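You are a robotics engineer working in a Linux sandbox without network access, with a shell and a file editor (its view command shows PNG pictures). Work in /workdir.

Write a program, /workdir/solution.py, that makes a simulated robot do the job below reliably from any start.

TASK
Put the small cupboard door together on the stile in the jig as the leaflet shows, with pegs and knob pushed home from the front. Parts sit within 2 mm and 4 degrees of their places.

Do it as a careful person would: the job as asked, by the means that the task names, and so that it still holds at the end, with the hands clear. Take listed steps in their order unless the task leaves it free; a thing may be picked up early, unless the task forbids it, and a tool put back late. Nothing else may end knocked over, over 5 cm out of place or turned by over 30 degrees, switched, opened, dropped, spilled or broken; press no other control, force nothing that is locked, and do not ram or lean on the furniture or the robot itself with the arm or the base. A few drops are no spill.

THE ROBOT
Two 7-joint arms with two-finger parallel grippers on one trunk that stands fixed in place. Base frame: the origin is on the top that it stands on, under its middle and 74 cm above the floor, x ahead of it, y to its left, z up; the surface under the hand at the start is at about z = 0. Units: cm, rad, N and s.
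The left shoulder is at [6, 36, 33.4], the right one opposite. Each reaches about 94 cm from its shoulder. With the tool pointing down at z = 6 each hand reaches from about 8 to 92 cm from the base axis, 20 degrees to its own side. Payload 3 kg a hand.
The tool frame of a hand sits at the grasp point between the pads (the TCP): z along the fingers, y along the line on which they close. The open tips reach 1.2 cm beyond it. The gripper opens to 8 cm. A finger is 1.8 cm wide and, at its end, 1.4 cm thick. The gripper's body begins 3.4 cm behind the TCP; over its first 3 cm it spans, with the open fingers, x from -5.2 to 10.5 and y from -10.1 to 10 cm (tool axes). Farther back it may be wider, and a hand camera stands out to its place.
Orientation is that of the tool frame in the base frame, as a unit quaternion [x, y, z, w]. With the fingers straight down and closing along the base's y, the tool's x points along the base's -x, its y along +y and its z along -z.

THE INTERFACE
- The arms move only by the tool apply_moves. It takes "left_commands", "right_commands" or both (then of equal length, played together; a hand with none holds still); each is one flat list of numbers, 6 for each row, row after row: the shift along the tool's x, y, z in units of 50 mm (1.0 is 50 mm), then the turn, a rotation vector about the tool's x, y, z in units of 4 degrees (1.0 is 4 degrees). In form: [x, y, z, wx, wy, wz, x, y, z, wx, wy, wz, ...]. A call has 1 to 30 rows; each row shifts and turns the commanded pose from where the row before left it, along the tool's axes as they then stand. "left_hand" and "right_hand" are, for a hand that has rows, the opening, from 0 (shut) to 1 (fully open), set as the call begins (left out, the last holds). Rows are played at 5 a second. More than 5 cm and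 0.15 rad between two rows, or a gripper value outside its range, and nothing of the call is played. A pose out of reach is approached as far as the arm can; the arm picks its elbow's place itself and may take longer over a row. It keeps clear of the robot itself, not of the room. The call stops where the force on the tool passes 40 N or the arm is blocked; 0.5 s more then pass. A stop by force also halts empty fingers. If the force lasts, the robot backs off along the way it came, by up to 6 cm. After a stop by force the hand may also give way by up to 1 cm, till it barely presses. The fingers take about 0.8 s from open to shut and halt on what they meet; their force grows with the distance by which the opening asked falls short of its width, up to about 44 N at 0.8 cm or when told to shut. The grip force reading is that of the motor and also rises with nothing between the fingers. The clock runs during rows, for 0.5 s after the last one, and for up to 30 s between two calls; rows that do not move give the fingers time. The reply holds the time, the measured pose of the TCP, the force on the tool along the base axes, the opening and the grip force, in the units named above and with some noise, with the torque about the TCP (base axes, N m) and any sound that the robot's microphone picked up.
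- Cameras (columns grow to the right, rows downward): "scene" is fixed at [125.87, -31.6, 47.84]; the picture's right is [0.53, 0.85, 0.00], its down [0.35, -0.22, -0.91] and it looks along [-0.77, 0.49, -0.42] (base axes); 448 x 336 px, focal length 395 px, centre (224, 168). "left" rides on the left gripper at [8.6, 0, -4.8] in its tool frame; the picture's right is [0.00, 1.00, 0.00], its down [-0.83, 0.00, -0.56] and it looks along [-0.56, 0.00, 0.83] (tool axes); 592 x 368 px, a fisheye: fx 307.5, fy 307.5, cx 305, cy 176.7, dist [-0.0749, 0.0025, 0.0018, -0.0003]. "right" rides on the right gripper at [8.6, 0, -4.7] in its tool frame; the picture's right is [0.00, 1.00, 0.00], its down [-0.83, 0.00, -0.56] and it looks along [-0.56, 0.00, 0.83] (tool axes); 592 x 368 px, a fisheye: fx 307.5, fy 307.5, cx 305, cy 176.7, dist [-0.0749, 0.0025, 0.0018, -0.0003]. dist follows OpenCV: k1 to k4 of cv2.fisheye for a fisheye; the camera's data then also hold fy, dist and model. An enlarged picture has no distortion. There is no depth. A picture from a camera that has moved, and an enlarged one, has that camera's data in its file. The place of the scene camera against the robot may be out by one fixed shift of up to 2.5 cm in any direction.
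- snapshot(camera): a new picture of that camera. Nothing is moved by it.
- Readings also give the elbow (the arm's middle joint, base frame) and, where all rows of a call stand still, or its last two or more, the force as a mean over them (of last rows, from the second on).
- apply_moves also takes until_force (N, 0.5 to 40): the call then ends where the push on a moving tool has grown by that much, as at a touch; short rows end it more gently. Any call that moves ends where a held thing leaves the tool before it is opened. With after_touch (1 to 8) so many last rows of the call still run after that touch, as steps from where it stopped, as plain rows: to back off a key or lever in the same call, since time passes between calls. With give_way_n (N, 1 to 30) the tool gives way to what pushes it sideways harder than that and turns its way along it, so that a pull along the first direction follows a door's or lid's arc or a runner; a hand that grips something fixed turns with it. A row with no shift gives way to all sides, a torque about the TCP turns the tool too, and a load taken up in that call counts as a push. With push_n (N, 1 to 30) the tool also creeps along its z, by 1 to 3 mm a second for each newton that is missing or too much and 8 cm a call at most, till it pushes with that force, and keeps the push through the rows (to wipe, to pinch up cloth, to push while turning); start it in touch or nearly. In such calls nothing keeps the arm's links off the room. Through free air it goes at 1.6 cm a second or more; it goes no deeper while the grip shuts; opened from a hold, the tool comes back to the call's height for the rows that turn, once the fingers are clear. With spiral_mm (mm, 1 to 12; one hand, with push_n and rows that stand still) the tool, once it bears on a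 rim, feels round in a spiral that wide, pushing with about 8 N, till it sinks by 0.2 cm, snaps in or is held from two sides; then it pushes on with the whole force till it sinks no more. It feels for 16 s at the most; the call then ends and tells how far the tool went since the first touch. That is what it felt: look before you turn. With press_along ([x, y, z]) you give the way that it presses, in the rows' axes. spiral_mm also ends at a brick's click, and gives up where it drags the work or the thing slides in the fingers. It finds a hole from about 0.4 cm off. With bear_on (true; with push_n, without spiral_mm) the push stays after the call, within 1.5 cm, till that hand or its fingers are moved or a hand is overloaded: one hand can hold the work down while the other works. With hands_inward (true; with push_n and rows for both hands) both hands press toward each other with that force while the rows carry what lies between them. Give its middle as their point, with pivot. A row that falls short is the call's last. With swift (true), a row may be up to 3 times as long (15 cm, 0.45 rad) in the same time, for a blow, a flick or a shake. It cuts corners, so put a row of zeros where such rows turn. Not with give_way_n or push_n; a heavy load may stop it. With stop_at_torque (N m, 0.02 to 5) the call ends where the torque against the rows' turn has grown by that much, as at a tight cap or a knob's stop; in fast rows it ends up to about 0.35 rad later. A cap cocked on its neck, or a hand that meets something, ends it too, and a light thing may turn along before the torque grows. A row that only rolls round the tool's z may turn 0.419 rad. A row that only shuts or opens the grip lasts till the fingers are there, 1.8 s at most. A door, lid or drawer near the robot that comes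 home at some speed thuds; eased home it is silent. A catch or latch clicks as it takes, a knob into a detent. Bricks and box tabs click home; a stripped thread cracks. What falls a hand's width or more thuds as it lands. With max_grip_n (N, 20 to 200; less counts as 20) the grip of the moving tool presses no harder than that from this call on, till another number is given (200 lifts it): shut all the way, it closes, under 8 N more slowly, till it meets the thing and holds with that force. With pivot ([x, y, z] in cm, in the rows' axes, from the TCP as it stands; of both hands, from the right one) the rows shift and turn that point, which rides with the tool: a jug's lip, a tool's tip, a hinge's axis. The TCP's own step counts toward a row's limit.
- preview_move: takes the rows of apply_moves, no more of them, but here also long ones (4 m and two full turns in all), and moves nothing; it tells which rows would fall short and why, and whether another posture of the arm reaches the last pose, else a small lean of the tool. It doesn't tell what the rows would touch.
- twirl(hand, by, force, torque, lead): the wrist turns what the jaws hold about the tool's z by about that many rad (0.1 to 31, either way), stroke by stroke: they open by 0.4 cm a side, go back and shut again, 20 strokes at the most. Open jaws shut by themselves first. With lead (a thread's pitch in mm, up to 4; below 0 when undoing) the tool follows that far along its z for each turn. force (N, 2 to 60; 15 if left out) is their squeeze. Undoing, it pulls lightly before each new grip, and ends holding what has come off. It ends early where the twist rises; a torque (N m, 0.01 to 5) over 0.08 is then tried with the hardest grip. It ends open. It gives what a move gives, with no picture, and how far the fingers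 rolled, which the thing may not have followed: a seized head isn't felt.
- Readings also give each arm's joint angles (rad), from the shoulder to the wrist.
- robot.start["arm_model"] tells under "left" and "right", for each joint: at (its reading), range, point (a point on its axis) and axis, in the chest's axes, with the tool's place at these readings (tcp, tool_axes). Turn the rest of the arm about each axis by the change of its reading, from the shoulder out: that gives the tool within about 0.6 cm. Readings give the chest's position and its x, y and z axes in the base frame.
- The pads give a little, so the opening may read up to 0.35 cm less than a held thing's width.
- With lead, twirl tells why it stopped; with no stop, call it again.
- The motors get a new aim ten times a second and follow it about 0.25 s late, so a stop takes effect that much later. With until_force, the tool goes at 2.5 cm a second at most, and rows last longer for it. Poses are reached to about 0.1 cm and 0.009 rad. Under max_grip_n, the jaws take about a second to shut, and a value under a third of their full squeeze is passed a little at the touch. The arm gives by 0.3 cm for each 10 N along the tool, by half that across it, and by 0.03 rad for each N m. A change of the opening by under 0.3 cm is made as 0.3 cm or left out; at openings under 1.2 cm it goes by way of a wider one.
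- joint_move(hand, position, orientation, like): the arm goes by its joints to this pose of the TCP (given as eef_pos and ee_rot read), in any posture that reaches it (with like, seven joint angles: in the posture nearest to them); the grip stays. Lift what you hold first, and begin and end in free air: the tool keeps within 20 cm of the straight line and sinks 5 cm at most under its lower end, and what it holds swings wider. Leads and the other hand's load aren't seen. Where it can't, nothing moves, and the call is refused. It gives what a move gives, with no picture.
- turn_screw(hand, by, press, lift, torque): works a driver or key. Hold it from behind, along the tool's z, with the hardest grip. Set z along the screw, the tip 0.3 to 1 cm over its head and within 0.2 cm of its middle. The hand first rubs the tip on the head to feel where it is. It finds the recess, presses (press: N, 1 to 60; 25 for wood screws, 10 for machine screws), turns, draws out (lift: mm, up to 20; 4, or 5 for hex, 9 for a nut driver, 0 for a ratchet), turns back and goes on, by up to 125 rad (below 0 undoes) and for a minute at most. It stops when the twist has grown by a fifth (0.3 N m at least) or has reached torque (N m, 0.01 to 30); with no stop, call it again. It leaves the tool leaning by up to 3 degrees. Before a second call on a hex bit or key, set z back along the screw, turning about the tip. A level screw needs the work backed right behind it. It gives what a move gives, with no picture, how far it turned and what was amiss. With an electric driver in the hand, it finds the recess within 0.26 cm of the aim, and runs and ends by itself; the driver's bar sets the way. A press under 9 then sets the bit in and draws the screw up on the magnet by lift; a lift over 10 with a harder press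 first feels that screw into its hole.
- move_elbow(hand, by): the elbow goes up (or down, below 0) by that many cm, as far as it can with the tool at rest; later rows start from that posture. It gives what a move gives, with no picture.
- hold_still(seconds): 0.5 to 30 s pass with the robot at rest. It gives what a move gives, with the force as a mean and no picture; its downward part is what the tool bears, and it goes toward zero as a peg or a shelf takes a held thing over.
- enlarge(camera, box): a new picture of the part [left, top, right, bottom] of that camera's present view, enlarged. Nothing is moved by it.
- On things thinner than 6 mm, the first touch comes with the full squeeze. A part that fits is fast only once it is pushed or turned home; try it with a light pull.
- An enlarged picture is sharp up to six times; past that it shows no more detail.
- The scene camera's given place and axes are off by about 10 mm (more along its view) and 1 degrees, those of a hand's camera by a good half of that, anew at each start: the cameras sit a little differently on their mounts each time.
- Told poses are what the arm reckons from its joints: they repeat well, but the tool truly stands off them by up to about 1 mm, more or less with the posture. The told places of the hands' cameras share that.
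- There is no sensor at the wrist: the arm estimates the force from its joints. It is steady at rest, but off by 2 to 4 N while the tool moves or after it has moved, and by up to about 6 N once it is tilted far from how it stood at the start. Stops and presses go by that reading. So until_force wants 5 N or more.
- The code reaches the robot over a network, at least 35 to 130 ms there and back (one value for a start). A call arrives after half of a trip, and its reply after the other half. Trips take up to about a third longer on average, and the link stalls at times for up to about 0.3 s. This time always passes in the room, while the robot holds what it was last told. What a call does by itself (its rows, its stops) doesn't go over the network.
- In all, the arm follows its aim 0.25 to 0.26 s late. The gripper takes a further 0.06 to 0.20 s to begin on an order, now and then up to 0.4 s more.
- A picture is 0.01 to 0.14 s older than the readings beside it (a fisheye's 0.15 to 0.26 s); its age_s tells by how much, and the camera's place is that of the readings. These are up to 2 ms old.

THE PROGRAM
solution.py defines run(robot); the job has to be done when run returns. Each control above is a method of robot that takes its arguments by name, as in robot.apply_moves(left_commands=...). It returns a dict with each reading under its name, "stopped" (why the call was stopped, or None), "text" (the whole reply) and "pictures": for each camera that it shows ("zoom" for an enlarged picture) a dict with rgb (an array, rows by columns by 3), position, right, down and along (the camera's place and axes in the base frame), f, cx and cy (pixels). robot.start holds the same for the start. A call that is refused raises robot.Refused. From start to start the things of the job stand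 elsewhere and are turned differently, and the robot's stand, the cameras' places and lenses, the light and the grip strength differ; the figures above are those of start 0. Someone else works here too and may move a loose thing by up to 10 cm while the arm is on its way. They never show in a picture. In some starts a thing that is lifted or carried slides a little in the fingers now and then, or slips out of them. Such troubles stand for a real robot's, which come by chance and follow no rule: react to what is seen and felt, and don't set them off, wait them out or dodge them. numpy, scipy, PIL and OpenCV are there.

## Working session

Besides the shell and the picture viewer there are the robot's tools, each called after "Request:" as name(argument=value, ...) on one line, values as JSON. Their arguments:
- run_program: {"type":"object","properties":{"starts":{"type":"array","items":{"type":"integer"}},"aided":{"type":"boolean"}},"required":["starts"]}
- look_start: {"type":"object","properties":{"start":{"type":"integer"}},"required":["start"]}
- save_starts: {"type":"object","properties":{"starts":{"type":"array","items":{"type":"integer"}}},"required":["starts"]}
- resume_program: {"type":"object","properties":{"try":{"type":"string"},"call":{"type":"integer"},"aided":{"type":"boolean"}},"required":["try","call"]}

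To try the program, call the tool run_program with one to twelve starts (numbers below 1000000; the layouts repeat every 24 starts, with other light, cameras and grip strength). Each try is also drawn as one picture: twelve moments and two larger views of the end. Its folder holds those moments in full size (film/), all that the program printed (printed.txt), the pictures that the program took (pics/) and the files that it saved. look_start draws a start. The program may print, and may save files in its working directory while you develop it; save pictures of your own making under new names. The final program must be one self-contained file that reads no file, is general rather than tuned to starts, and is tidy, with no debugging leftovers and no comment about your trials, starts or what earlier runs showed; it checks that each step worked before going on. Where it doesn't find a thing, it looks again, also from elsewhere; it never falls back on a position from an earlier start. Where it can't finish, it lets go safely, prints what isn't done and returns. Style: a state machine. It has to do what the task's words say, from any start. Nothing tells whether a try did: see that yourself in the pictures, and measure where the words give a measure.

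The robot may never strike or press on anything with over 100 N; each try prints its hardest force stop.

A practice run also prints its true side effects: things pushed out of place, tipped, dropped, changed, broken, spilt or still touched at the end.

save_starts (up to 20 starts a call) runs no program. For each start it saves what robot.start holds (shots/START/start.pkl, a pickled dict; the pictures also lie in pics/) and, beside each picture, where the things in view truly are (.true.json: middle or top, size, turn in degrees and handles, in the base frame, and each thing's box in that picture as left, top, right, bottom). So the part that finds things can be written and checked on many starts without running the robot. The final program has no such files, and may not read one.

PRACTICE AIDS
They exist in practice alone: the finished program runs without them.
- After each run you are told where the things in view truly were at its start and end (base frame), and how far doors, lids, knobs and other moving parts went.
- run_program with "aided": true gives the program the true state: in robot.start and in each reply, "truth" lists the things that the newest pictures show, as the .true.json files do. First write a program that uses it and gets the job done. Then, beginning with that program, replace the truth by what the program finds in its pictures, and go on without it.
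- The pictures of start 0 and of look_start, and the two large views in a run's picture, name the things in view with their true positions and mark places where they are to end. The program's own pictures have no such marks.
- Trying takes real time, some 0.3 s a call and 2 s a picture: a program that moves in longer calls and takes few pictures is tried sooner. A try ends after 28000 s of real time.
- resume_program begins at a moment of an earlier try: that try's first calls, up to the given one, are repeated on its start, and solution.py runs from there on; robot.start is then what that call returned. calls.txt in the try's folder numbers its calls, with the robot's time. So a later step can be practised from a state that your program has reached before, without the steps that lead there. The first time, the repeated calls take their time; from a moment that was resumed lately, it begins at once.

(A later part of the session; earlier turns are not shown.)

```bash
cd /workdir; cat src/a_geom.py src/b_shapes.py src/c_models.py
```

```text
import collections
import contextlib
import enum
import functools
import itertools
import math

import cv2
import numpy as np
from scipy import ndimage
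from scipy.sparse.csgraph import dijkstra
from scipy.spatial.transform import Rotation

# ----------------------------------------------------------------------------
# Geometry helpers (cm, rad; poses are 4 x 4 matrices)
# ----------------------------------------------------------------------------
X, Y, Z = np.eye(3)
DEG = math.pi / 180
inv = np.linalg.inv
norm = np.linalg.norm


def pose(rot=None, pos=(0, 0, 0)):
    m = np.eye(4)
    if rot is not None:
        m[:3, :3] = rot
    m[:3, 3] = pos
    return m


def shift(x=0.0, y=0.0, z=0.0):
    return pose(None, (x, y, z))


def turn(axis, angle):
    return pose(Rotation.from_rotvec(np.asarray(axis, float) * angle).as_matrix())


def twist(v):
    """Pose from three shifts and a rotation vector, or poses from rows of them."""
    v = np.array(v, float)
    m = np.tile(np.eye(4), v.shape[:-1] + (1, 1))
    m[..., :3, :3], m[..., :3, 3] = Rotation.from_rotvec(v[..., 3:]).as_matrix(), v[..., :3]
    return m


def rotvec(m):
    return Rotation.from_matrix(m[..., :3, :3]).as_rotvec()


def untwist(m):
    return np.concatenate([m[:3, 3], rotvec(m)])


def moved(m, by):
    out = m.copy()
    out[:3, 3] += by
    return out


def carry(m, points):
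    return np.asarray(points, float) @ m[:3, :3].T + m[:3, 3]


def unit(v):
    v = np.asarray(v, float)
    return v / np.maximum(norm(v, axis=-1, keepdims=True), 1e-12)


def grid(*axes):
    return np.array(list(itertools.product(*axes)), float)


CORNERS = grid((-1, 1), (-1, 1), (-1, 1))


def frame(z, y, pos):
    """Pose with the given z axis and a y axis as near to y as may be."""
    z = unit(z)
    y = unit(y - z * np.dot(y, z))
    return pose(np.column_stack([np.cross(y, z), y, z]), pos)


def apart(a, b):
    d = untwist(inv(a) @ b)
    return norm(d[:3]), norm(d[3:])


def between(a, b, s):
    rot = a[:3, :3] @ Rotation.from_rotvec(s * rotvec(inv(a) @ b)).as_matrix()
    return pose(rot, a[:3, 3] + s * (b[:3, 3] - a[:3, 3]))


class Chain:
    """Kinematics of one arm, for many postures at once."""

    def __init__(self, model, chest):
        self.at = np.array(model["at"])
        self.low, self.high = np.array(model["range"]).T
        self.points = carry(chest, model["point"])
        self.axes = unit(np.array(model["axis"]) @ chest[:3, :3].T)
        rot = Rotation.from_matrix(np.array(model["tool_axes"]).T).as_matrix()
        self.tool = chest @ pose(rot, model["tcp"])
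        self.skew = np.array([np.cross(np.eye(3), a) for a in self.axes])

    def links(self, q):
        """How each link has moved from the model's posture: (n, 7, 4, 4)."""
        d = np.atleast_2d(q) - self.at
        out = np.zeros((len(d), 7, 4, 4))
        out[:, :, 3, 3] = 1
        rot = (np.eye(3) + np.sin(d)[..., None, None] * self.skew
               + (1 - np.cos(d))[..., None, None] * (self.skew @ self.skew))
        out[:, :, :3, :3] = rot
        out[:, :, :3, 3] = self.points - np.einsum("njab,jb->nja", rot, self.points)
        for j in range(1, 7):
            out[:, j] = out[:, j - 1] @ out[:, j]
        return out

    def forward(self, q):
        return self.links(q)[:, 6] @ self.tool

    def jacobian(self, q):
        links = self.links(q)
        tool = links[:, 6] @ self.tool
        axes = np.einsum("njab,jb->nja", links[..., :3, :3], self.axes)
        points = np.einsum("njab,jb->nja", links[..., :3, :3], self.points) + links[..., :3, 3]
        slide = np.cross(axes, tool[:, None, :3, 3] - points) / 30
        return tool, np.concatenate([slide, axes], axis=2).transpose(0, 2, 1)

    def solve(self, goals, seeds, steps=40, centre=0.0):
        """Postures for the goals from the seeds, and which of them arrived."""
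        q = np.array(seeds, float).reshape(-1, 7)
        goals = np.broadcast_to(goals, (len(q), 4, 4))
        low, high = self.low + 0.04, self.high - 0.04
        for step in range(steps + 1):
            tool, jac = self.jacobian(q)
            err = np.concatenate([(goals[:, :3, 3] - tool[:, :3, 3]) / 30,
                                  rotvec(goals[:, :3, :3] @ tool[:, :3, :3].transpose(0, 2, 1))], axis=1)
            size = norm(err, axis=1)
            if step == steps or (size.max() < 2e-4 and not centre):
                break
            free = np.clip(np.minimum(q - low, high - q) / 0.15, 0.05, 1)
            weighted = jac * free[:, None, :]
            square = weighted @ jac.transpose(0, 2, 1) + (1e-4 + 0.05 * size ** 2)[:, None, None] * np.eye(6)
            wish = np.zeros_like(q)
            if centre and step < steps - 6:
                wish = centre * (np.exp((self.low - q) / 0.35) - np.exp((q - self.high) / 0.35))
                err = err - np.einsum("nab,nb->na", jac, wish)
            dq = wish + np.einsum("nab,na->nb", weighted, np.linalg.solve(square, err[..., None])[..., 0])
            dq *= np.minimum(1, 0.6 / np.maximum(np.abs(dq).max(axis=1), 1e-9))[:, None]
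            q = np.clip(q + dq, low, high)
        return q, size < 2e-3

    def room(self, q):
        """Distance of the nearest joint from its limit."""
        return np.minimum(q - self.low, self.high - q).min(axis=-1)


# ----------------------------------------------------------------------------
# Shapes: boxes (for hiding and for clearance) and edges (for fitting)
# ----------------------------------------------------------------------------
class Boxes:
    """A set of oriented boxes."""

    def __init__(self, poses=(), halves=()):
        self.poses = np.array(poses, float).reshape(-1, 4, 4)
        self.halves = np.array(halves, float).reshape(-1, 3)

    @staticmethod
    def span(x, y, z):
        low, high = np.sort(np.array([x, y, z], float), axis=1).T
        return Boxes([shift(*(low + high) / 2)], [(high - low) / 2])

    def __add__(self, other):
        return Boxes(np.concatenate([self.poses, other.poses]), np.concatenate([self.halves, other.halves]))

    def __len__(self):
        return len(self.halves)

    def at(self, m):
        return Boxes(m @ self.poses, self.halves)

    def grown(self, by):
        return Boxes(self.poses, np.maximum(self.halves + by, 0.01))

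    def only(self, which):
        return Boxes(self.poses[which], self.halves[which])

    def local(self, points):
        """The points in each box's frame: (boxes, points, 3)."""
        return (points[None] - self.poses[:, None, :3, 3]) @ self.poses[:, :3, :3]

    def distances(self, points):
        """Signed distance of each point from each box: (boxes, points)."""
        d = np.abs(self.local(points)) - self.halves[:, None]
        return norm(np.maximum(d, 0), axis=2) + np.minimum(d.max(axis=2), 0)

    def hide(self, eye, points):
        """Which of the points lie behind a box, seen from the eye."""
        hidden = np.zeros(len(points), bool)
        for m, half in zip(self.poses, self.halves):
            start = (eye - m[:3, 3]) @ m[:3, :3]
            way = (points - eye) @ m[:3, :3]
            way[np.abs(way) < 1e-9] = 1e-9
            middle, width = -start / way, half / np.abs(way)
            enter, leave = (middle - width).max(axis=1), (middle + width).min(axis=1)
            hidden |= (enter < leave) & (enter < 1) & (leave > 0)
        return hidden

    def gaps(self, places, others):
        """For each place of this set, a lower bound of its distance from the other boxes."""
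        mine = places[:, None] @ self.poses[None]
        best = np.full(len(places), 5.0)
        if not len(others) or not len(self) or not len(places):
            return best
        near = others.distances(mine[..., :3, 3].reshape(-1, 3)).reshape(len(others), len(places), -1)
        o, n, k = np.nonzero(near - norm(self.halves, axis=1) < 3)
        back = others.poses[o, :3, :3].transpose(0, 2, 1)
        rot = back @ mine[n, k, :3, :3]
        t = np.einsum("nab,nb->na", back, mine[n, k, :3, 3] - others.poses[o, :3, 3])
        a, b, size = others.halves[o], self.halves[k], np.abs(rot)
        gap = np.maximum((np.abs(t) - a - np.einsum("nab,nb->na", size, b)).max(axis=1),
                         (np.abs(np.einsum("nab,na->nb", rot, t)) - b
                          - np.einsum("nab,na->nb", size, a)).max(axis=1))
        for i, j in itertools.product(range(3), range(3)):
            i1, i2, j1, j2 = (i + 1) % 3, (i + 2) % 3, (j + 1) % 3, (j + 2) % 3
            length = np.hypot(rot[:, i1, j], rot[:, i2, j])
            across = (np.abs(t[:, i2] * rot[:, i1, j] - t[:, i1] * rot[:, i2, j])
                      - a[:, i1] * size[:, i2, j] - a[:, i2] * size[:, i1, j]
                      - b[:, j1] * size[:, i, j2] - b[:, j2] * size[:, i, j1])
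            gap = np.where(length > 0.05, np.maximum(gap, across / np.maximum(length, 0.05)), gap)
        np.minimum.at(best, n, gap)
        return best


class Shape:
    """The boxes that fill a thing, and its edges.

    An edge is its two ends, the normals of its two faces and, where the thing stands out
    by its colour, the way toward the warmer side.
    """

    def __init__(self):
        self.boxes = Boxes()
        self.edges = np.zeros((0, 5, 3))
        self.smooth = np.zeros(0, bool)

    def edge(self, a, b, one, two, smooth=False, warm=(0, 0, 0)):
        self.edges = np.concatenate([self.edges, [[a, b, unit(one), unit(two), unit(warm)]]])
        self.smooth = np.append(self.smooth, smooth)

    def place(self, m):
        self.boxes = self.boxes.at(m)
        self.edges = self.edges @ m[:3, :3].T
        self.edges[:, :2] += m[:3, 3]

    def block(self, x, y, z, skip=None, tone=0, solid=True):
        """A box with its twelve edges, less those round the face whose normal is skip."""
        box = Boxes.span(x, y, z)
        if solid:
            self.boxes += box
        middle, half = box.poses[0, :3, 3], box.halves[0]
        for k, s, t in itertools.product(range(3), (-1, 1), (-1, 1)):
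            along, one, two = np.eye(3)[k], s * np.eye(3)[(k + 1) % 3], t * np.eye(3)[(k + 2) % 3]
            if skip is None or max(one @ skip, two @ skip) < 0.5:
                self.edge(middle + (one + two - along) * half, middle + (one + two + along) * half,
                          one, two, warm=-tone * (one + two))

    def mark(self, corners, normal):
        """The closed outline of an opening in a face."""
        for a, b in zip(corners, np.roll(corners, -1, axis=0)):
            self.edge(a, b, normal, normal)

    def hole(self, middle, normal, radius):
        one = unit(np.cross(normal, X))
        angles = np.arange(20)[:, None] * math.pi / 10
        ring = np.cos(angles) * one + np.sin(angles) * np.cross(normal, one)
        self.mark(np.array(middle) + 1.008 * radius * ring, normal)

    def loft(self, rings, smooth=False, ends=(True, True), tone=0):
        """The skin over rings of corners that follow one another along an axis."""
        rings = np.array(rings, float)
        axis = unit(rings[-1].mean(axis=0) - rings[0].mean(axis=0))
        after = np.roll(rings, -1, axis=1)
        faces = unit(np.cross(after[:-1] - rings[:-1], rings[1:] - rings[:-1]))
        outward = rings[0, 0] + after[0, 0] + rings[1, 0] + after[1, 0] - 2 * (rings[0] + rings[1]).mean(axis=0)
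        faces *= np.sign(faces[0, 0] @ outward)
        count = rings.shape[1]
        for r, k in itertools.product(range(len(rings)), range(count)):
            first, last = r == 0, r == len(rings) - 1
            if not last:
                one, two = faces[r, k - 1], faces[r, k]
                self.edge(rings[r, k], rings[r + 1, k], one, two, smooth, -tone * (one + two))
            if (ends[0] or not first) and (ends[1] or not last):
                one, two = -axis if first else faces[r - 1, k], axis if last else faces[r, k]
                self.edge(rings[r, k], after[r, k], one, two, smooth, -tone * (one + two))

    @functools.lru_cache
    def probes(self, depth, count):
        """Points that lie so deep under the skin (outside, if below 0), the most spread out first."""
        rng = np.random.default_rng(0)
        corners = np.concatenate([carry(m, CORNERS * h) for m, h in zip(self.boxes.poses, self.boxes.halves)])
        cloud = rng.uniform(corners.min(axis=0) - 1, corners.max(axis=0) + 1, (30000, 3))
        cloud = cloud[np.abs(self.boxes.distances(cloud).min(axis=0) + depth) < 0.06]
        far, chosen = norm(cloud - cloud.mean(axis=0), axis=1) + 100, []
        for _ in range(count):
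            chosen.append(cloud[far.argmax()])
            far = np.minimum(far, norm(cloud - chosen[-1], axis=1))
        return np.array(chosen)

    def turned(self, profile):
        """A lathe-turned thing along y, from pairs of y and radius."""
        angles = np.arange(36) * math.pi / 18
        self.loft([np.column_stack([r * np.cos(angles), np.full(36, y), r * np.sin(angles)])
                   for y, r in profile], smooth=True, tone=1)
        for (y0, r0), (y1, r1) in zip(profile, profile[1:]):
            if abs(y1 - y0) > 0.1:
                r = min(r0, r1)
                for k in range(4):
                    slab = Boxes.span((-0.92 * r, 0.92 * r), (y0, y1), (-0.38 * r, 0.38 * r))
                    self.boxes += slab.at(turn(Y, k * math.pi / 4))


def oblong(x, y, z):
    return np.array([[x[0], y[0], z], [x[1], y[0], z], [x[1], y[1], z], [x[0], y[1], z]], float)


def both(half, middle=0.0):
    return middle - half, middle + half


class Body:
    """A shape at a pose in the base frame, or riding on another body."""

    def __init__(self, kind, shape, place, base=None):
        self.kind, self.shape, self.base, self.place = kind, shape, base, place

    @property
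    def pose(self):
        return self.place if self.base is None else self.base.pose @ self.place

    @pose.setter
    def pose(self, m):
        self.place = m if self.base is None else inv(self.base.pose) @ m

    def ride(self, base):
        m = self.pose
        self.base = base
        self.pose = m

    def lineage(self):
        return [self] + (self.base.lineage() if self.base else [])

    @property
    def boxes(self):
        return self.shape.boxes.at(self.pose)

    @property
    def middle(self):
        return self.pose[:3, 3]


def boxes_of(bodies):
    return sum((b.boxes for b in bodies), Boxes())


# ----------------------------------------------------------------------------
# The things of the job. Board frame: x along the stiles, y from the door's
# front to its back, z up from the table.
# ----------------------------------------------------------------------------
DECK = 1.4                                   # top of the board
HINGE_AT = shift(0, 5, 6)                    # the hinge stile in the board frame
JOINTS = (-10.0, 0.0, 10.0)                  # mortises along a stile
SOCKETS = [(-25.0, y) for y in (-10.0, -1.0, 8.0)]
SOCKET_TOP = 4.0
PANEL_RACKS = [(25.0, 4.0), (25.0, 11.5)]
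PEG_CRADLES = [(x, -11.5) for x in (18.5, 23.0, 27.5, 32.0)]
KNOB_CRADLE = (25.0, -4.5)
CRADLE_TOP = 3.2
SHANK = 1.9                                  # length of a peg's or the knob's shank
GROOVE = 0.32                                # half the width of a groove
HOLE = 0.3                                   # from a stile's middle to its holes
RACKS = {"stile": [shift(0, -11, 3) @ turn(X, math.pi)], "panel": [shift(x, y, 6.45) for x, y in PANEL_RACKS],
         "peg": [shift(x, y, CRADLE_TOP) for x, y in PEG_CRADLES], "knob": [shift(*KNOB_CRADLE, CRADLE_TOP)]}
LEAFLET_SLOPE = shift(0, 0, 0.15) @ turn(X, 60.5 * DEG)


def stile_shape(holes, foot=-1.6):
    """Mortises and groove toward +z."""
    s = Shape()
    s.block(both(13), both(1), (foot, 1.6), tone=1)
    s.boxes = (Boxes.span(both(13), both(1), (foot, 1.0)) + Boxes.span(both(13), (-1, -0.42), (foot, 1.6))
               + Boxes.span(both(13), (0.42, 1), (foot, 1.6)))
    side = [(-11.04, 0.42), (-8.96, 0.42), (-8.96, GROOVE), (-1.04, GROOVE), (-1.04, 0.42)]
    side += [(-x, y) for x, y in side[::-1]]
    s.mark([(x, y, 1.6) for x, y in side] + [(x, -y, 1.6) for x, y in side[::-1]], Z)
    for face in (-1, 1):
        for x in (-11.04, -8.96, -1.04, 1.04, 8.96, 11.04):
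            s.edge((x, face * GROOVE, 1.6), (x, face * GROOVE, 1.0), -face * Y, -face * Y)
        for x in holes:
            s.hole((x, face, HOLE), face * Y, 0.33 if x else 0.38)
    return s


def rail_shape(grooves=()):
    """Length along z, width along x, with grooves on the named sides."""
    s = Shape()
    s.block(both(1.6), both(1), both(4.5), tone=1)
    for end in (-1, 1):
        s.boxes += Boxes.span(both(1), both(0.4), (4.4 * end, 6.8 * end))
        s.loft([oblong(both(1), both(0.4), 4.5 * end), oblong(both(1), both(0.4), 6.75 * end),
                oblong(both(0.85), both(0.25), 6.9 * end)], ends=(False, True), tone=1)
        for face in (-1, 1):
            s.hole((0, 0.4 * face, (6.1 - HOLE) * end), face * Y, 0.335)
    for side, y in itertools.product(grooves, both(GROOVE)):
        s.edge((1.6 * side, y, -4.5), (1.6 * side, y, 4.5), side * X, side * X)
        for end in (-1, 1):
            s.edge((1.6 * side, y, 4.5 * end), (side, y, 4.5 * end), end * Z, end * Z)
    return s


def panel_shape():
    """Height along z, width along x, a raised field on both faces."""
    s = Shape()
    s.block(both(3.92), both(0.25), both(5.05), tone=1)
    s.boxes += Boxes.span(both(2.25), both(0.65), both(3.4)) + Boxes.span(both(2.65), both(0.45), both(3.8))
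    return s


def pin_shape(head, radius):
    """The shank along +y from the shoulder at the origin."""
    s = Shape()
    s.turned(head + [(0, radius), (SHANK - 0.15, radius), (SHANK, radius - 0.15)])
    return s


def board_shape():
    s = Shape()
    s.boxes += Boxes.span(both(35), both(17), (0, DECK))
    for a, b in zip(oblong(both(35), both(17), DECK), np.roll(oblong(both(35), both(17), DECK), -1, axis=0)):
        s.edge(a, b, Z, Z, warm=np.cross(b - a, Z))
    s.block(both(14), (2.8, 7.2), (DECK, 5.2), skip=-Z)
    s.block(both(14), (6.03, 7.2), (5.2, 7.2), skip=-Z)
    for x, y in SOCKETS:
        s.block(both(2.4, x), both(1.6, y), (DECK, SOCKET_TOP), skip=-Z)
        s.mark(oblong(both(1.05, x), both(0.44, y), SOCKET_TOP), Z)
    for (x, y), side in itertools.product(PANEL_RACKS, (-1, 1)):
        s.block((x + 3.03 * side, x + 4.83 * side), both(1.1, y), (DECK, 3.9), skip=-Z, solid=False)
        for inner, across in ((4.0, both(1.1, y)), (3.03, (y - 1.1, y - 0.3)), (3.03, (y + 0.3, y + 1.1))):
            s.boxes += Boxes.span((x + inner * side, x + 4.83 * side), across, (DECK, 3.9))
    for (x, y), side in itertools.product(PEG_CRADLES + [KNOB_CRADLE], (-1, 1)):
        s.block((x + 0.33 * side, x + 0.8 * side), (y + 0.4, y + 1.7), (DECK, CRADLE_TOP), skip=-Z)
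    for x, y in PEG_CRADLES:
        s.boxes += Boxes.span(both(0.25, x), (y - 0.9, y - 0.3), (DECK, 2.55))
    s.boxes += Boxes.span(both(0.25, KNOB_CRADLE[0]), both(0.3, KNOB_CRADLE[1] - 1.65), (DECK, 2.1))
    return s


def leaflet_shape():
    """The sheet rises from its front edge, at the origin, toward +y."""
    s = Shape()
    s.mark(oblong(both(21), (0, 29.7), 0), Z)
    s.boxes += Boxes.span(both(21), (0, 30.3), (-0.5, 0))
    s.place(LEAFLET_SLOPE)
    for y in (3, 7, 11, 15):
        s.boxes += Boxes.span(both(21), (y, 19.3), (0, 1.7 * y))
    return s


BOARD, LEAFLET = board_shape(), leaflet_shape()
HINGE_STILE, KNOB_STILE = stile_shape(JOINTS[::2], foot=-0.8), stile_shape(JOINTS)
RAIL, END_RAIL, MIDDLE_RAIL, PANEL = rail_shape(), rail_shape([1]), rail_shape([-1, 1]), panel_shape()
PEG = pin_shape([(-1.2, 0.45), (-0.95, 0.65), (0, 0.65)], 0.3)
KNOB = pin_shape([(-2.4, 0.58), (-2.0, 1.1), (-1.3, 1.1), (-0.7, 0.55), (-0.15, 0.8), (0, 0.8)], 0.35)

# The hand in its tool frame: body, flange, wrist knob, counter box, camera and its stalk.
HAND = (Boxes.span(both(2.1), (-10.2, 10.2), (-11, -3.4)) + Boxes.span(both(3.1), both(6), (-11.5, -7))
        + Boxes.span(both(4.2), both(4.2), (-17, -11.3)) + Boxes.span((-5.2, -2), both(1.8), (-8.5, -4.5))
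        + Boxes.span((0, 9), both(2.4), (-16, -11.5)).at(turn(Z, 225 * DEG))
        + Boxes.span(both(1.6), both(1.6), both(1.4)).at(shift(9.6, 0, -7) @ turn(Y, -34 * DEG))
        + Boxes.span((2, 9), both(0.6), (-10, -7)))
CAMERA_MOUNT = frame(np.array([-0.562, 0, 0.827]), np.array([-0.827, 0, -0.562]), (8.6, 0, -4.75))


def fingers(gap):
    boxes = Boxes()
    for side in (-1, 1):
        boxes += Boxes.span(both(0.9), (side * gap / 2, side * (gap / 2 + 1.4)), (-1.0, 1.2))
        boxes += Boxes.span(both(1.0), (side * (gap / 2 + 0.6), side * (gap / 2 + 2.0)), (-1.9, -0.9))
        boxes += Boxes.span(both(1.1), (side * (gap / 2 + 1.1), side * (gap / 2 + 2.65)), (-3.5, -1.9))
    return boxes
```

```bash
cd /workdir; cat src/d_vision.py
```

```text
# ----------------------------------------------------------------------------
# Pictures and the fitting of shapes to their edges
# ----------------------------------------------------------------------------
class Lens:
    """How a camera truly sits against its told pose, and the board's warmth in it."""

    def __init__(self):
        self.fix, self.blue = np.eye(4), -0.24


class View:
    """One picture as that of a pinhole camera."""

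    def __init__(self, picture, lens, robot_boxes=None, hands=()):
        rgb = np.asarray(picture["rgb"])
        self.f, self.centre = float(picture["f"]), np.array([picture["cx"], picture["cy"]]) - 0.5
        self.valid = np.ones(rgb.shape[:2], bool)
        if picture.get("model") == "fisheye":
            old = np.array([[self.f, 0, self.centre[0]], [0, picture["fy"], self.centre[1]], [0, 0, 1]])
            self.f, self.centre = 0.8 * self.f, np.array([400.0, 260.0])
            new = np.array([[self.f, 0, self.centre[0]], [0, self.f, self.centre[1]], [0, 0, 1]])
            maps = cv2.fisheye.initUndistortRectifyMap(old, np.array(picture["dist"], float), np.eye(3),
                                                       new, (800, 520), cv2.CV_32FC1)
            self.valid = cv2.remap(np.ones(rgb.shape[:2], np.float32), *maps, cv2.INTER_LINEAR) > 0.99
            rgb = cv2.remap(rgb, *maps, cv2.INTER_LINEAR)
        self.rgb, self.lens = rgb, lens
        self.robot_boxes = Boxes() if robot_boxes is None else robot_boxes
        axes = np.column_stack([picture["right"], picture["down"], picture["along"]])
        self.told = pose(Rotation.from_matrix(axes).as_matrix(), picture["position"])
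        self.sway, self.base, self.home = np.eye(4), None, None
        self.hands = {hand: hand.place for hand in hands}
        soft = cv2.GaussianBlur(rgb.astype(np.float32), (0, 0), 0.7)
        logs = np.log(soft + 12)
        self.warmth = logs[..., 0] - logs[..., 2]
        self.redness = logs[..., 0] - logs[..., 1]
        self.light = soft.mean(axis=2)
        self.layers = np.dstack([np.sqrt(self.light + 8) / 7, self.warmth, self.redness])

    @property
    def pose(self):
        m = self.told @ self.lens.fix @ self.sway
        return m if self.base is None else self.base.pose @ inv(self.home) @ m

    def ride(self, base, home):
        """From now on keep to the body as it was seen at its home pose."""
        self.base, self.home = base, home
        return self

    @property
    def eye(self):
        return self.pose[:3, 3]

    def project(self, points):
        """Pixels of the points, and which of them are in the picture."""
        p = carry(inv(self.pose), points)
        pixels = self.centre + self.f * p[..., :2] / np.maximum(p[..., 2:], 0.5)
        rows, columns = self.valid.shape
        inside = ((p[..., 2] > 0.5) & (pixels[..., 0] > 1) & (pixels[..., 1] > 1)
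                  & (pixels[..., 0] < columns - 2) & (pixels[..., 1] < rows - 2))
        return pixels, inside & self.pick(self.valid, pixels)

    @staticmethod
    def pick(image, pixels):
        column = np.clip(pixels[..., 0] + 0.5, 0, image.shape[1] - 1).astype(int)
        row = np.clip(pixels[..., 1] + 0.5, 0, image.shape[0] - 1).astype(int)
        return image[row, column]

    def covered(self, boxes):
        """The pixels that the boxes cover."""
        mask = np.zeros(self.valid.shape, np.uint8)
        for m, half in zip(inv(self.pose) @ boxes.poses, boxes.halves):
            p = carry(m, CORNERS * half)
            ahead, behind = p[p[:, 2] > 1], p[p[:, 2] <= 1]
            if len(ahead):
                cuts = [a + (b - a) * (a[2] - 1) / (a[2] - b[2]) for a in ahead for b in behind]
                p = np.vstack([ahead] + cuts)
                pixels = np.clip(self.centre + self.f * p[:, :2] / p[:, 2:], -3e4, 3e4)
                cv2.fillConvexPoly(mask, cv2.convexHull(pixels.round().astype(np.int32)), 1)
        return mask > 0

    def blue(self, board, around):
        """The warmth of the board's blue in this picture."""
        points = carry(board.pose, grid(np.arange(-33, 34, 1.5), np.arange(-15, 16, 1.5), [DECK + 0.05]))
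        pixels, seen = self.project(points)
        seen[seen] = ~(boxes_of(around) + self.robot_boxes).hide(self.eye, points[seen])
        if seen.sum() > 30:
            self.lens.blue = float(np.percentile(self.pick(self.warmth, pixels[seen]), 45))
        return self.lens.blue

    def outline(self, body, screens, count=400, by_colour=False):
        """Points on the body's visible edges (in its frame) and the edges' normals in the picture.

        by_colour takes only the outline against the ground, with the normals toward the warmer side.
        """
        edges = body.shape.edges
        sight = unit(carry(inv(body.pose), self.eye) - edges[:, :2].mean(axis=1))
        one, two = (sight * edges[:, 2]).sum(axis=1), (sight * edges[:, 3]).sum(axis=1)
        thin = np.minimum(np.abs(one), np.abs(two)) < 0.06
        rim = one * two < 0
        keep = np.where(body.shape.smooth, rim, (np.maximum(one, two) > 0.06) & (rim | ~thin))
        if by_colour:
            keep &= edges[:, 4].any(axis=1) & (rim | (one == two))
        edges = edges[keep]
        ends = carry(inv(self.pose) @ body.pose, edges[:, :2])
        lengths = norm(edges[:, 1] - edges[:, 0], axis=1)
        seen = norm(np.cross(ends[:, 1] - ends[:, 0], unit(ends.mean(axis=1))), axis=1)
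        marks = np.concatenate([[0], np.cumsum(seen)])
        if marks[-1] < 1e-6:
            return np.zeros((0, 3)), np.zeros((0, 2))
        step = max(marks[-1] / (4 * count), 3 * norm(ends, axis=2).min() / self.f)
        places = np.arange(step / 2, marks[-1], step)
        which = np.searchsorted(marks, places) - 1
        share = (places - marks[which]) / seen[which]
        way = edges[which, 1] - edges[which, 0]
        points = edges[which, 0] + share[:, None] * way
        world = carry(body.pose, points)
        pixels, good = self.project(world)
        ahead, _ = self.project(carry(body.pose, points + 0.02 * way / lengths[which, None]))
        good[good] = ~(screens.grown(-0.03) + self.robot_boxes).hide(self.eye, world[good])
        chosen = np.nonzero(good)[0]
        if len(chosen) > count:
            chosen = chosen[np.linspace(0, len(chosen) - 1, count).astype(int)]
        normals = unit(ahead - pixels)[:, ::-1] * [1, -1]
        if by_colour:
            aside, _ = self.project(carry(body.pose, points + 0.02 * edges[which, 4]))
            normals *= np.sign(((aside - pixels) * normals).sum(axis=1))[:, None]
        return points[chosen], normals[chosen]

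    def edges_near(self, pixels, normals, reach, by_colour=False):
        """Offsets and strengths of the clearest edges that cross each normal."""
        stride = max(1.0, reach / 14)
        offsets = np.arange(-math.ceil(reach / stride) - 2, math.ceil(reach / stride) + 3) * stride
        layers = self.layers if stride < 1.5 else cv2.GaussianBlur(self.layers, (0, 0), 0.5 * stride)
        tangents = normals[:, ::-1] * [-1, 1]
        strips = []
        for aside in (-2 * stride, 0, 2 * stride):
            grid = (pixels + aside * tangents)[:, None] + offsets[:, None] * normals[:, None]
            strip = cv2.remap(layers, grid.astype(np.float32), None, cv2.INTER_LINEAR,
                              borderMode=cv2.BORDER_REPLICATE)
            strips.append(strip[:, 2:] - strip[:, :-2])
        if by_colour:
            slope = 0.6 * np.min([strip[..., 1] for strip in strips], axis=0)
        else:
            slope = norm(sum(strips), axis=2) / 3 - 0.5 * norm(strips[0] - strips[2], axis=2)
        before, here, after = slope[:, :-2], slope[:, 1:-1], slope[:, 2:]
        peaks = np.where((here >= before) & (here > after), here, 0)
        best = np.argsort(-peaks, axis=1)[:, :4]
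        before, here, after, strength = (np.take_along_axis(a, best, 1) for a in (before, here, after, peaks))
        fine = 0.5 * (after - before) / np.maximum(2 * here - before - after, 1e-6)
        return offsets[2:-2][best] + stride * np.clip(fine, -0.5, 0.5), strength


FAINT = 0.035


def relived(views):
    """Each view in turn, with the hands put back to where they were when it was taken."""
    for view in views:
        now = {hand: hand.place for hand in view.hands}
        for hand in now:
            hand.place = view.hands[hand]
        try:
            yield view
        finally:
            for hand in now:
                hand.place = now[hand]


def fit(views, slack, around=(), rough=(), reach=(0.3, 0.15, 0.08), count=300):
    """Move bodies, lenses and views till the bodies' edges meet those in the views.

    slack maps each of them to how far it may go: six numbers in its own frame, a pair of a frame
    and such numbers, or None for a body that only goes along with its base. rough and reach list
    how far, in cm, each round looks: first for steps in colour, then for any edge.
    Returns for each body the share of its visible edge points that lie on an edge, and their number.
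    """
    bodies = [thing for thing in slack if isinstance(thing, Body)]
    things = [thing for thing in slack if slack[thing] is not None]
    fields = [{Lens: "fix", View: "sway"}.get(type(thing), "place") for thing in things]
    column = {thing: 6 * k for k, thing in enumerate(things)}
    state, origin, pivot, widths = np.zeros(6 * len(things)), {}, {}, []
    for thing, field in zip(things, fields):
        given = slack[thing]
        pivot[thing] = inv(thing.pose) @ given[0] if len(given) == 2 else np.eye(4)
        origin[thing] = thing.place if field == "place" else np.eye(4)
        widths.append(np.maximum(given[1] if len(given) == 2 else given, 1e-5))
        if field != "place":
            state[column[thing]:column[thing] + 6] = untwist(getattr(thing, field))
    stiffness = 1 / np.concatenate(widths + [np.zeros(0)]) ** 2

    def sightings(view, span, by_colour):
        """For each body, points on its edges, their normals, and the edges in the view that may be theirs."""
        screens = boxes_of(bodies + [b for b in around if b not in slack])
        for body in bodies:
            points, normals = view.outline(body, screens, count, by_colour)
            if len(points) >= 4:
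                world = carry(body.pose, points)
                pixels, _ = view.project(world)
                width = max(3.0, span * view.f / np.median(norm(world - view.eye, axis=1)))
                offsets, strength = view.edges_near(pixels, normals, width, by_colour)
                yield body, points, normals, (pixels * normals).sum(axis=1)[:, None] + offsets, strength, width

    tally = {}
    for span, by_colour in [(r, True) for r in rough] + [(r, False) for r in reach]:
        groups = {view: list(sightings(view, span, by_colour)) for view in relived(views)}
        for share in (0.7, 0.5, 0.3, 0.2) if things else (0.2,):
            square, pull = np.diag(stiffness), -stiffness * state
            tally = {body: np.zeros(2) for body in bodies}
            for view, (body, points, normals, aims, strength, width) in ((v, g) for v in relived(views) for g in groups[v]):
                p = carry(inv(view.pose) @ body.pose, points)
                pixels = view.centre + view.f * p[:, :2] / p[:, 2:]
                misses = aims - (pixels * normals).sum(axis=1)[:, None]
                scale = max(0.9, share * width)
                belief = np.clip(strength / 0.12, 0, 1) * (strength > FAINT) / (1 + (misses / scale) ** 2) ** 2
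                miss = np.take_along_axis(misses, belief.argmax(axis=1)[:, None], 1)[:, 0]
                weight = belief.max(axis=1) / max(1.0, 0.5 * scale) ** 2 * min(1.0, 120 / len(points))
                near = max(1.3, 0.03 * view.f / np.median(p[:, 2]))
                tally[body] += ((np.abs(misses) < near) & (strength > FAINT)).any(axis=1).sum(), len(points)
                grad = np.column_stack([normals, -(normals * p[:, :2]).sum(axis=1) / p[:, 2]]) * view.f / p[:, 2:]
                blocks = [(column[c], -np.hstack([grad, np.cross(p, grad)])) for c in (view.lens, view) if c in column]
                for mover, sign in [(b, 1) for b in body.lineage()] + [(view.base, -1)]:
                    if mover in column:
                        into = inv(mover.pose @ pivot[mover]) @ view.pose
                        turned = grad @ into[:3, :3].T
                        blocks.append((column[mover], sign * np.hstack([turned, np.cross(carry(into, p), turned)])))
                for i, a in blocks:
                    pull[i:i + 6] += a.T @ (weight * miss)
                    for j, b in blocks:
                        square[i:i + 6, j:j + 6] += a.T @ (weight[:, None] * b)
            state += np.linalg.solve(square, pull)
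            for thing, field in zip(things, fields):
                step = twist(state[column[thing]:column[thing] + 6])
                setattr(thing, field, origin[thing] @ pivot[thing] @ step @ inv(pivot[thing]))
    return {body: (float(hits / max(total, 1)), int(total)) for body, (hits, total) in tally.items()}


def overall(shares):
    """The share of all edge points of a fit that lie on an edge."""
    return sum(share * count for share, count in shares) / max(1, sum(count for _, count in shares))
```

```bash
cd /workdir; cat src/e_robot.py
```

```text
# ----------------------------------------------------------------------------
# The arms: clearance, paths, moves and pictures
# ----------------------------------------------------------------------------
class Trouble(Exception):
    """A step did not work."""


class NoWay(Trouble):
    """An arm cannot get to where it should."""


class Knock(Trouble):
    """An arm met something in what should have been free air."""


class Arm(Body):
    """One arm. As a body it is its tool frame, on which a held part rides."""

    def __init__(self, name, model, chest):
        super().__init__(name, None, np.eye(4))
        self.name, self.chain = name, Chain(model, chest)
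        self.lens = Lens()
        self.q, self.gap, self.squeeze = self.chain.at, 8.0, 0.0
        self.aim = None                       # the pose last commanded, from which rows go on
        self.load, self.hold = None, None     # the part in the hand, and how it was taken
        shoulder, _, upper, elbow, wrist, _, flange = self.chain.points
        bend, side, back = self.chain.axes[3], self.chain.axes[5], -self.chain.tool[:3, 2]
        fore = self.chain.axes[4] * np.sign(self.chain.axes[4] @ (wrist - elbow))
        balls = [(1, shoulder + s * (upper - shoulder), 6.3) for s in (0.45, 0.7, 0.95)]
        balls += [(2, elbow + s * bend, 5.8) for s in (-6, 0, 6)]
        balls += [(4, wrist - s * fore + t * side, r) for s, t, r in
                  ((35, 0, 5.8), (29, 0, 5.8), (23, 0, 5.6), (18, 5, 4.6), (12, 8, 4), (6, 9, 4), (0, 8, 5.2))]
        balls += [(5, wrist + s * side, 5.2) for s in (-1, 3)]
        balls += [(5, flange + s * back, 4.8) for s in (7.5, 11, 14.5)]
        self.ball_links, self.ball_points, self.ball_radii = (np.array(c) for c in zip(*balls))
        self.column = Boxes.span(both(8, shoulder[0]), both(8, shoulder[1]), (0, shoulder[2] + 6))
        self.column += Boxes.span((shoulder[0] - 16, shoulder[0] + 9), both(10, shoulder[1]), (0, 14))

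    def balls(self, links):
        m = links[:, self.ball_links]
        return np.einsum("nkab,kb->nka", m[..., :3, :3], self.ball_points) + m[..., :3, 3]

    def limbs(self, q=None, swell=0.9):
        """Boxes round the links."""
        links = self.chain.links(self.q if q is None else q)
        poses = links[0, self.ball_links].copy()
        poses[:, :3, 3] = self.balls(links)[0]
        return Boxes(poses, swell * self.ball_radii[:, None] * np.ones(3))

    @property
    def boxes(self):
        return (HAND + fingers(self.gap)).at(self.pose) + self.limbs()


class Rig:
    """The robot, and the bodies that it has to keep clear of."""

    def __init__(self, robot):
        self.robot, self.rng = robot, np.random.default_rng(1)
        start = robot.start
        chest = pose(np.array(start["chest axes"]).T, start["chest position"])
        self.arms = self.left, self.right = [Arm(n, start["arm_model"][n], chest) for n in ("left", "right")]
        self.scene_lens = Lens()
        self.cameras = start["pictures"]
        self.room = (Boxes.span((-40, 140), both(120), (-20, 0)) + Boxes.span((-20, 3), both(3), (0, 110))
                     + Boxes.span((-40, 6), both(26), (0, 15)) + self.left.column + self.right.column)
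        self.bodies, self.unseen = [], Boxes()
        self.read(start)
        for arm in self.arms:
            arm.aim = arm.pose

    def other(self, arm):
        return self.right if arm is self.left else self.left

    def read(self, reply):
        for arm in self.arms:
            if arm.name + "_eef_pos" in reply:
                arm.pose = pose(Rotation.from_quat(reply[arm.name + "_ee_rot"]).as_matrix(),
                                reply[arm.name + "_eef_pos"])
                arm.q = np.array(reply[arm.name + "_joint angles"])
                arm.gap, arm.squeeze = reply[arm.name + "_finger_gap"], reply[arm.name + "_gripper_force"]
                arm.force = np.array(reply[arm.name + "_wrist_force"])  # DBG
        return reply

    # -- clearance -----------------------------------------------------------
    def all_but(self, body):
        """The room and all that stands in it, but for the body and what rides on it."""
        return self.room + self.unseen + boxes_of([b for b in self.bodies if body not in b.lineage()])

    def obstacles(self, arm):
        return self.all_but(arm) + self.other(arm).boxes.grown(1.0)

    def shell(self, arm, gap=None):
        """The hand with what it holds, in the tool frame."""
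        boxes = HAND + fingers(arm.gap if gap is None else gap)
        return boxes + arm.load.shape.boxes.at(arm.load.place) if arm.load else boxes

    def clearance(self, arm, q, shell, obstacles):
        """How far hand and links stay from the obstacles in each posture; links count as 1.5 cm thicker."""
        links = arm.chain.links(q)
        tools, balls = links[:, 6] @ arm.chain.tool, arm.balls(links)
        gaps = obstacles.distances(balls[:, 2:].reshape(-1, 3)).min(axis=0).reshape(len(links), -1)
        gaps = (gaps - arm.ball_radii[2:]).min(axis=1) - 1.5
        own = np.einsum("nba,nkb->nka", tools[:, :3, :3], balls[:, :11] - tools[:, None, :3, 3])
        own = (shell + HAND).distances(own.reshape(-1, 3)).min(axis=0).reshape(len(links), -1) - arm.ball_radii[:11]
        return np.minimum(np.minimum(gaps, own.min(axis=1) - 0.5), shell.gaps(tools, obstacles))

    def postures(self, arm, goals, tries=8):
        """Postures for each goal, (goals, tries, 7), and how awkward each is (inf where it falls short)."""
        goals = np.reshape(goals, (-1, 4, 4))
        chain = arm.chain
        seeds = np.tile(chain.at, (len(goals), tries, 1))
        way = goals[:, :3, 3] - 15 * goals[:, :3, 2] - chain.points[0]
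        seeds[..., 0] = chain.axes[0, 2] * np.arctan2(way[:, 1], way[:, 0])[:, None]
        seeds[..., 1:6] = 0.5, 0, 1.8, 0, 1.2
        seeds[..., 6] = np.resize([0.8, -2.4, -0.8], tries)
        seeds[:, 4:, :6] += self.rng.normal(size=seeds[:, 4:, :6].shape) * [0.3, 0.2, 0.4, 0.2, 1.0, 0.4]
        seeds[:, 3] = arm.q
        q, ok = chain.solve(np.repeat(goals, tries, axis=0), seeds, 36, 0.08)
        cost = (4 * np.maximum(0.45 - chain.room(q), 0) + 0.8 * np.abs(q[:, 2]) + 0.2 * np.abs(q[:, 4])
                + 3 * np.maximum(0.85 - q[:, 3], 0) + 2 * np.maximum(0.35 - q[:, 5], 0))
        ok &= (chain.room(q) > 0.12) & (q[:, 3] > 0.6)
        return q.reshape(len(goals), tries, 7), np.where(ok, cost, np.inf).reshape(len(goals), tries)

    def reachable(self, arm, goals, shell, obstacles, margin, tries=8):
        """For each goal the best posture that is clear, and its awkwardness."""
        q, cost = self.postures(arm, goals, tries)
        ok = np.isfinite(cost)
        if ok.any():
            cost[ok] = np.where(self.clearance(arm, q[ok], shell, obstacles) > margin, cost[ok], np.inf)
        best = (cost + 0.1 * norm(q - arm.q, axis=2)).argmin(axis=1)
        rows = np.arange(len(q))
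        return q[rows, best], cost[rows, best]

    # -- moves ---------------------------------------------------------------
    def leg_is_clear(self, arm, a, b, shell, obstacles, margins, most):
        """Tells whether a move is clear, be it straight in the joints or straight in space."""
        share = np.linspace(0, 1, 4 + int(np.abs(b - a) @ [30, 30, 20, 20, 10, 10, 5]))
        q = a + share[:, None] * (b - a)
        tools = arm.chain.forward(q)
        path = tools[:, :3, 3]
        way = unit(path[-1] - path[0])
        along = np.clip((path - path[0]) @ way, 0, norm(path[-1] - path[0]))
        if (norm(path - path[0] - along[:, None] * way, axis=1).max() > 17
                or path[:, 2].min() < min(path[0, 2], path[-1, 2]) - 4):
            return False
        need = np.minimum(most, np.minimum(margins[0] + 0.1 * norm(path - path[0], axis=1),
                                           margins[1] + 0.1 * norm(path - path[-1], axis=1)))
        straight = tools[0] @ twist(np.outer(share, np.append(np.zeros(3), rotvec(inv(tools[0]) @ tools[-1]))))
        straight[:, :3, 3] = path[0] + np.outer(share, path[-1] - path[0])
        return all((self.clearance(arm, q[part], shell, obstacles) > need[part]).all()
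                   and (shell.gaps(straight[part], obstacles) > need[part]).all()
                   for part in (slice(2, None, 5), slice(None)))

    def route(self, arm, goal, barred):
        """Postures that lead to the goal posture in clear joint moves."""
        shell, obstacles = self.shell(arm), self.obstacles(arm)
        nodes = np.array([arm.q, goal])
        for count, most in ((0, 2.9), (20, 2.9), (30, 2.0), (40, 1.5), (60, 1.0)):
            if count:
                ends = arm.chain.forward(nodes[:2])
                shares = np.concatenate([[0, 1, 0, 1, 0, 1, 0.5, 0.5], self.rng.uniform(0, 1, count)])
                seeds = arm.q + shares[:, None] * (goal - arm.q)
                aims = arm.chain.forward(seeds)
                aims[:, :3, 3] = ends[0, :3, 3] + shares[:, None] * (ends[1, :3, 3] - ends[0, :3, 3])
                aims[:2] = ends @ shift(z=-4 - 0.1 * count)
                aims[2:8, 2, 3] += 6, 6, 16, 16, 8, 20
                aims[8:, :3, 3] += self.rng.normal(size=(count, 3)) * [7, 7, 0]
                aims[8:, 2, 3] = self.rng.uniform(22, 48, count)
                extra = arm.chain.solve(aims, seeds, 12)[0]
                extra = extra[(self.clearance(arm, extra, shell, obstacles) > 1.5) & (arm.chain.room(extra) > 0.1)]
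                nodes = np.vstack([nodes, extra])
            margins = np.minimum(most / 2, self.clearance(arm, nodes, shell, obstacles) - 0.25)
            costs = norm(nodes[:, None] - nodes[None], axis=2) + 1.0
            for a, b in barred:
                costs[np.ix_(norm(nodes - a, axis=1) < 0.1, norm(nodes - b, axis=1) < 0.1)] = np.inf
            clear = set()
            for _ in range(60):
                _, before = dijkstra(costs, indices=0, return_predecessors=True)
                if before[1] < 0:
                    break
                path = [1]
                while path[0]:
                    path.insert(0, before[path[0]])
                for a, b in zip(path, path[1:]):
                    if (a, b) not in clear and not self.leg_is_clear(arm, nodes[a], nodes[b], shell, obstacles,
                                                                     margins[[a, b]], most):
                        costs[a, b] = np.inf
                        break
                    clear.add((a, b))
                else:
                    return nodes[path[1:]]
        raise NoWay(f"no clear way for the {arm.name} arm")

    def travel(self, arm, goal):
        """Go through free air to the goal posture."""
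        barred = []
        for _ in range(5):
            for q in self.route(arm, goal, barred):
                aim = arm.chain.forward(q)[0]
                try:
                    reply = self.read(self.robot.joint_move(
                        hand=arm.name, position=aim[:3, 3].tolist(), like=q.tolist(),
                        orientation=Rotation.from_matrix(aim[:3, :3]).as_quat().tolist()))
                except self.robot.Refused:
                    barred.append((arm.q, q))
                    break
                arm.aim = aim
                if reply["stopped"] or apart(arm.pose, aim)[0] > 1:
                    arm.aim = arm.pose
                    raise Knock(f"the {arm.name} arm was stopped on its way: {reply['stopped']}")
            else:
                self.read(self.robot.hold_still(seconds=0.7))
                return
        raise NoWay(f"the {arm.name} arm refuses every way")

    def go(self, arm, goal, margin=0.5):
        q, cost = self.reachable(arm, goal, self.shell(arm), self.obstacles(arm), margin, 24)
        if not np.isfinite(cost[0]):
            raise NoWay(f"out of the {arm.name} arm's reach")
        self.travel(arm, q[0])

    def play(self, arm, rows, **options):
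        """Play rows of shifts (cm) and turns (rad); the reply is that of the last call made."""
        rows = np.reshape(rows, (-1, 6))
        for some in np.split(rows, range(30, len(rows), 30)):
            options[arm.name + "_commands"] = (some / ([5.0] * 3 + [4 * DEG] * 3)).ravel().tolist()
            reply = self.read(self.robot.apply_moves(**options))
            start, arm.aim = arm.aim, functools.reduce(np.matmul, twist(some), arm.aim)
            if "row's line" in (reply["stopped"] or ""):
                way = arm.aim[:3, 3] - start[:3, 3]
                arm.aim = between(start, arm.aim, (arm.middle - start[:3, 3]) @ way / max(way @ way, 1e-6))
            elif reply["stopped"] or "push_n" in options:
                arm.aim = arm.pose
            log("aim?", arm.name, untwist(inv(arm.aim) @ arm.pose)) if apart(arm.aim, arm.pose)[0] > 0.15 and "until_force" not in options else None  # DBG
            if reply["stopped"]:
                break
        return reply

    @staticmethod
    def rows(start, goal, step):
        far, angle = apart(start, goal)
        count = max(1, math.ceil(far / step), math.ceil(angle / min(0.1, 0.08 * step)))
        marks = [between(start, goal, k / count) for k in range(count + 1)]
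        return [untwist(inv(a) @ b) for a, b in zip(marks, marks[1:])]

    def glide(self, arm, goal, step=1.5, **options):
        """Move the tool on a straight line, by so many cm a row. Tells whether nothing stopped it."""
        return not self.play(arm, self.rows(arm.aim, goal, step), **options)["stopped"]

    def settle(self, arm, goal, step=1.5):
        """Glide through free air, and see that the tool is there."""
        for _ in range(3):
            if not self.glide(arm, goal, step):
                raise Knock(f"the {arm.name} hand met something")
            far, angle = apart(arm.pose, goal)
            if far < 0.14 and angle < 0.014:
                return
            arm.aim = arm.pose
        if far > 0.4 or angle > 0.04:
            raise Trouble(f"the {arm.name} hand falls short")

    def jaws(self, arm, gap):
        """Set the fingers' opening; a stop halts them, so they are told again."""
        for _ in range(3):
            if not self.play(arm, np.zeros((1, 6)), **{arm.name + "_hand": float(np.clip(gap / 8, 0, 1))})["stopped"]:
                return

    # -- pictures ------------------------------------------------------------
    def view_of(self, picture, arm):
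        own = Boxes() if arm is None else (HAND.only([0]) + fingers(arm.gap)).at(arm.pose)
        others = boxes_of([a for a in self.arms if a is not arm])
        return View(picture, arm.lens if arm else self.scene_lens, own.grown(0.12) + others, self.arms)

    def picture(self, arm, points):
        """An enlarged picture of the points by the arm's camera, or by the scene camera for None."""
        name = arm.name if arm else "scene"
        data = self.cameras[name]
        camera = arm.pose @ CAMERA_MOUNT @ arm.lens.fix if arm else View(data, self.scene_lens).pose
        p = carry(inv(camera), points)
        corners = np.clip(p[:, :2] / np.maximum(p[:, 2:], 0.5), -0.95, 0.95)
        corners = grid(*np.transpose([corners.min(axis=0), corners.max(axis=0)]))
        if arm:
            angle = np.arctan(norm(corners, axis=1))[:, None]
            corners = unit(corners) * angle * (1 + data["dist"][0] * angle ** 2)
        size = np.array(data["rgb"].shape[1::-1])
        pixels = corners * data["f"] + [data["cx"], data["cy"]]
        low, high = np.clip(pixels.min(axis=0), 0, size), np.clip(pixels.max(axis=0), 0, size)
        half = np.clip((high - low) / 2, size / 12, 190)
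        middle = np.clip((low + high) / 2, np.minimum(half, size / 2), np.maximum(size - half, size / 2))
        box = np.concatenate([np.maximum(middle - half, 0), np.minimum(middle + half, size)])
        return self.view_of(self.robot.enlarge(camera=name, box=box.round().astype(int).tolist())["pictures"]["zoom"], arm)

    def viewpoint(self, arm, target, eyes, penalties=None, unlike=()):
        """A clear posture from which the arm's camera, at one of the eyes, looks at the target.

        Cameras that are turned as in the views named by unlike count as worse.
        """
        goals, costs = [], []
        for k, eye in enumerate(eyes):
            aim = frame(target - eye, np.cross(target - eye, [0.6, 0.8, 0.01]), eye)
            for roll in np.arange(10) * math.pi / 5:
                camera = aim @ turn(Z, roll) @ turn(X, -0.08)
                goals.append(camera @ inv(CAMERA_MOUNT))
                costs.append((0 if penalties is None else penalties[k])
                             + sum(max(0, camera[:3, 1] @ v.told[:3, 1]) ** 2 for v in unlike))
        goals, costs = np.array(goals), np.array(costs, float)
        shell, obstacles = self.shell(arm), self.obstacles(arm)
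        keep = (goals[:, 2, 2] < 0.2) & (shell.gaps(goals, obstacles) > 2)
        if not keep.any():
            return None, np.inf
        q, cost = self.reachable(arm, goals[keep], shell, obstacles, 1.5, 5)
        cost += costs[keep] + 0.3 * norm(q - arm.q, axis=1)
        return q[cost.argmin()], cost.min()

    def park(self, arm, wide=False):
        """Draw the arm back, high on its own side; if wide, well out to that side."""
        shoulder = arm.chain.points[0]
        goals = [frame(-Z, Y, shoulder * [1, out, 0] + [ahead, 0, 46]) for ahead, out in ((33, 1.35), (20, 1.85))[wide:]]
        if all(apart(arm.pose, goal)[0] > 3 for goal in goals):
            self.go(arm, goals[0])

    def bring(self, arm, q):
        """Get the other arm out of the way, and go to the posture."""
        other = self.other(arm)
        across = arm.balls(arm.chain.links(q))[0, :, 1] * np.sign(other.chain.points[0, 1])
        self.park(other, wide=bool(across.max() > 22))
        self.travel(arm, q)
```

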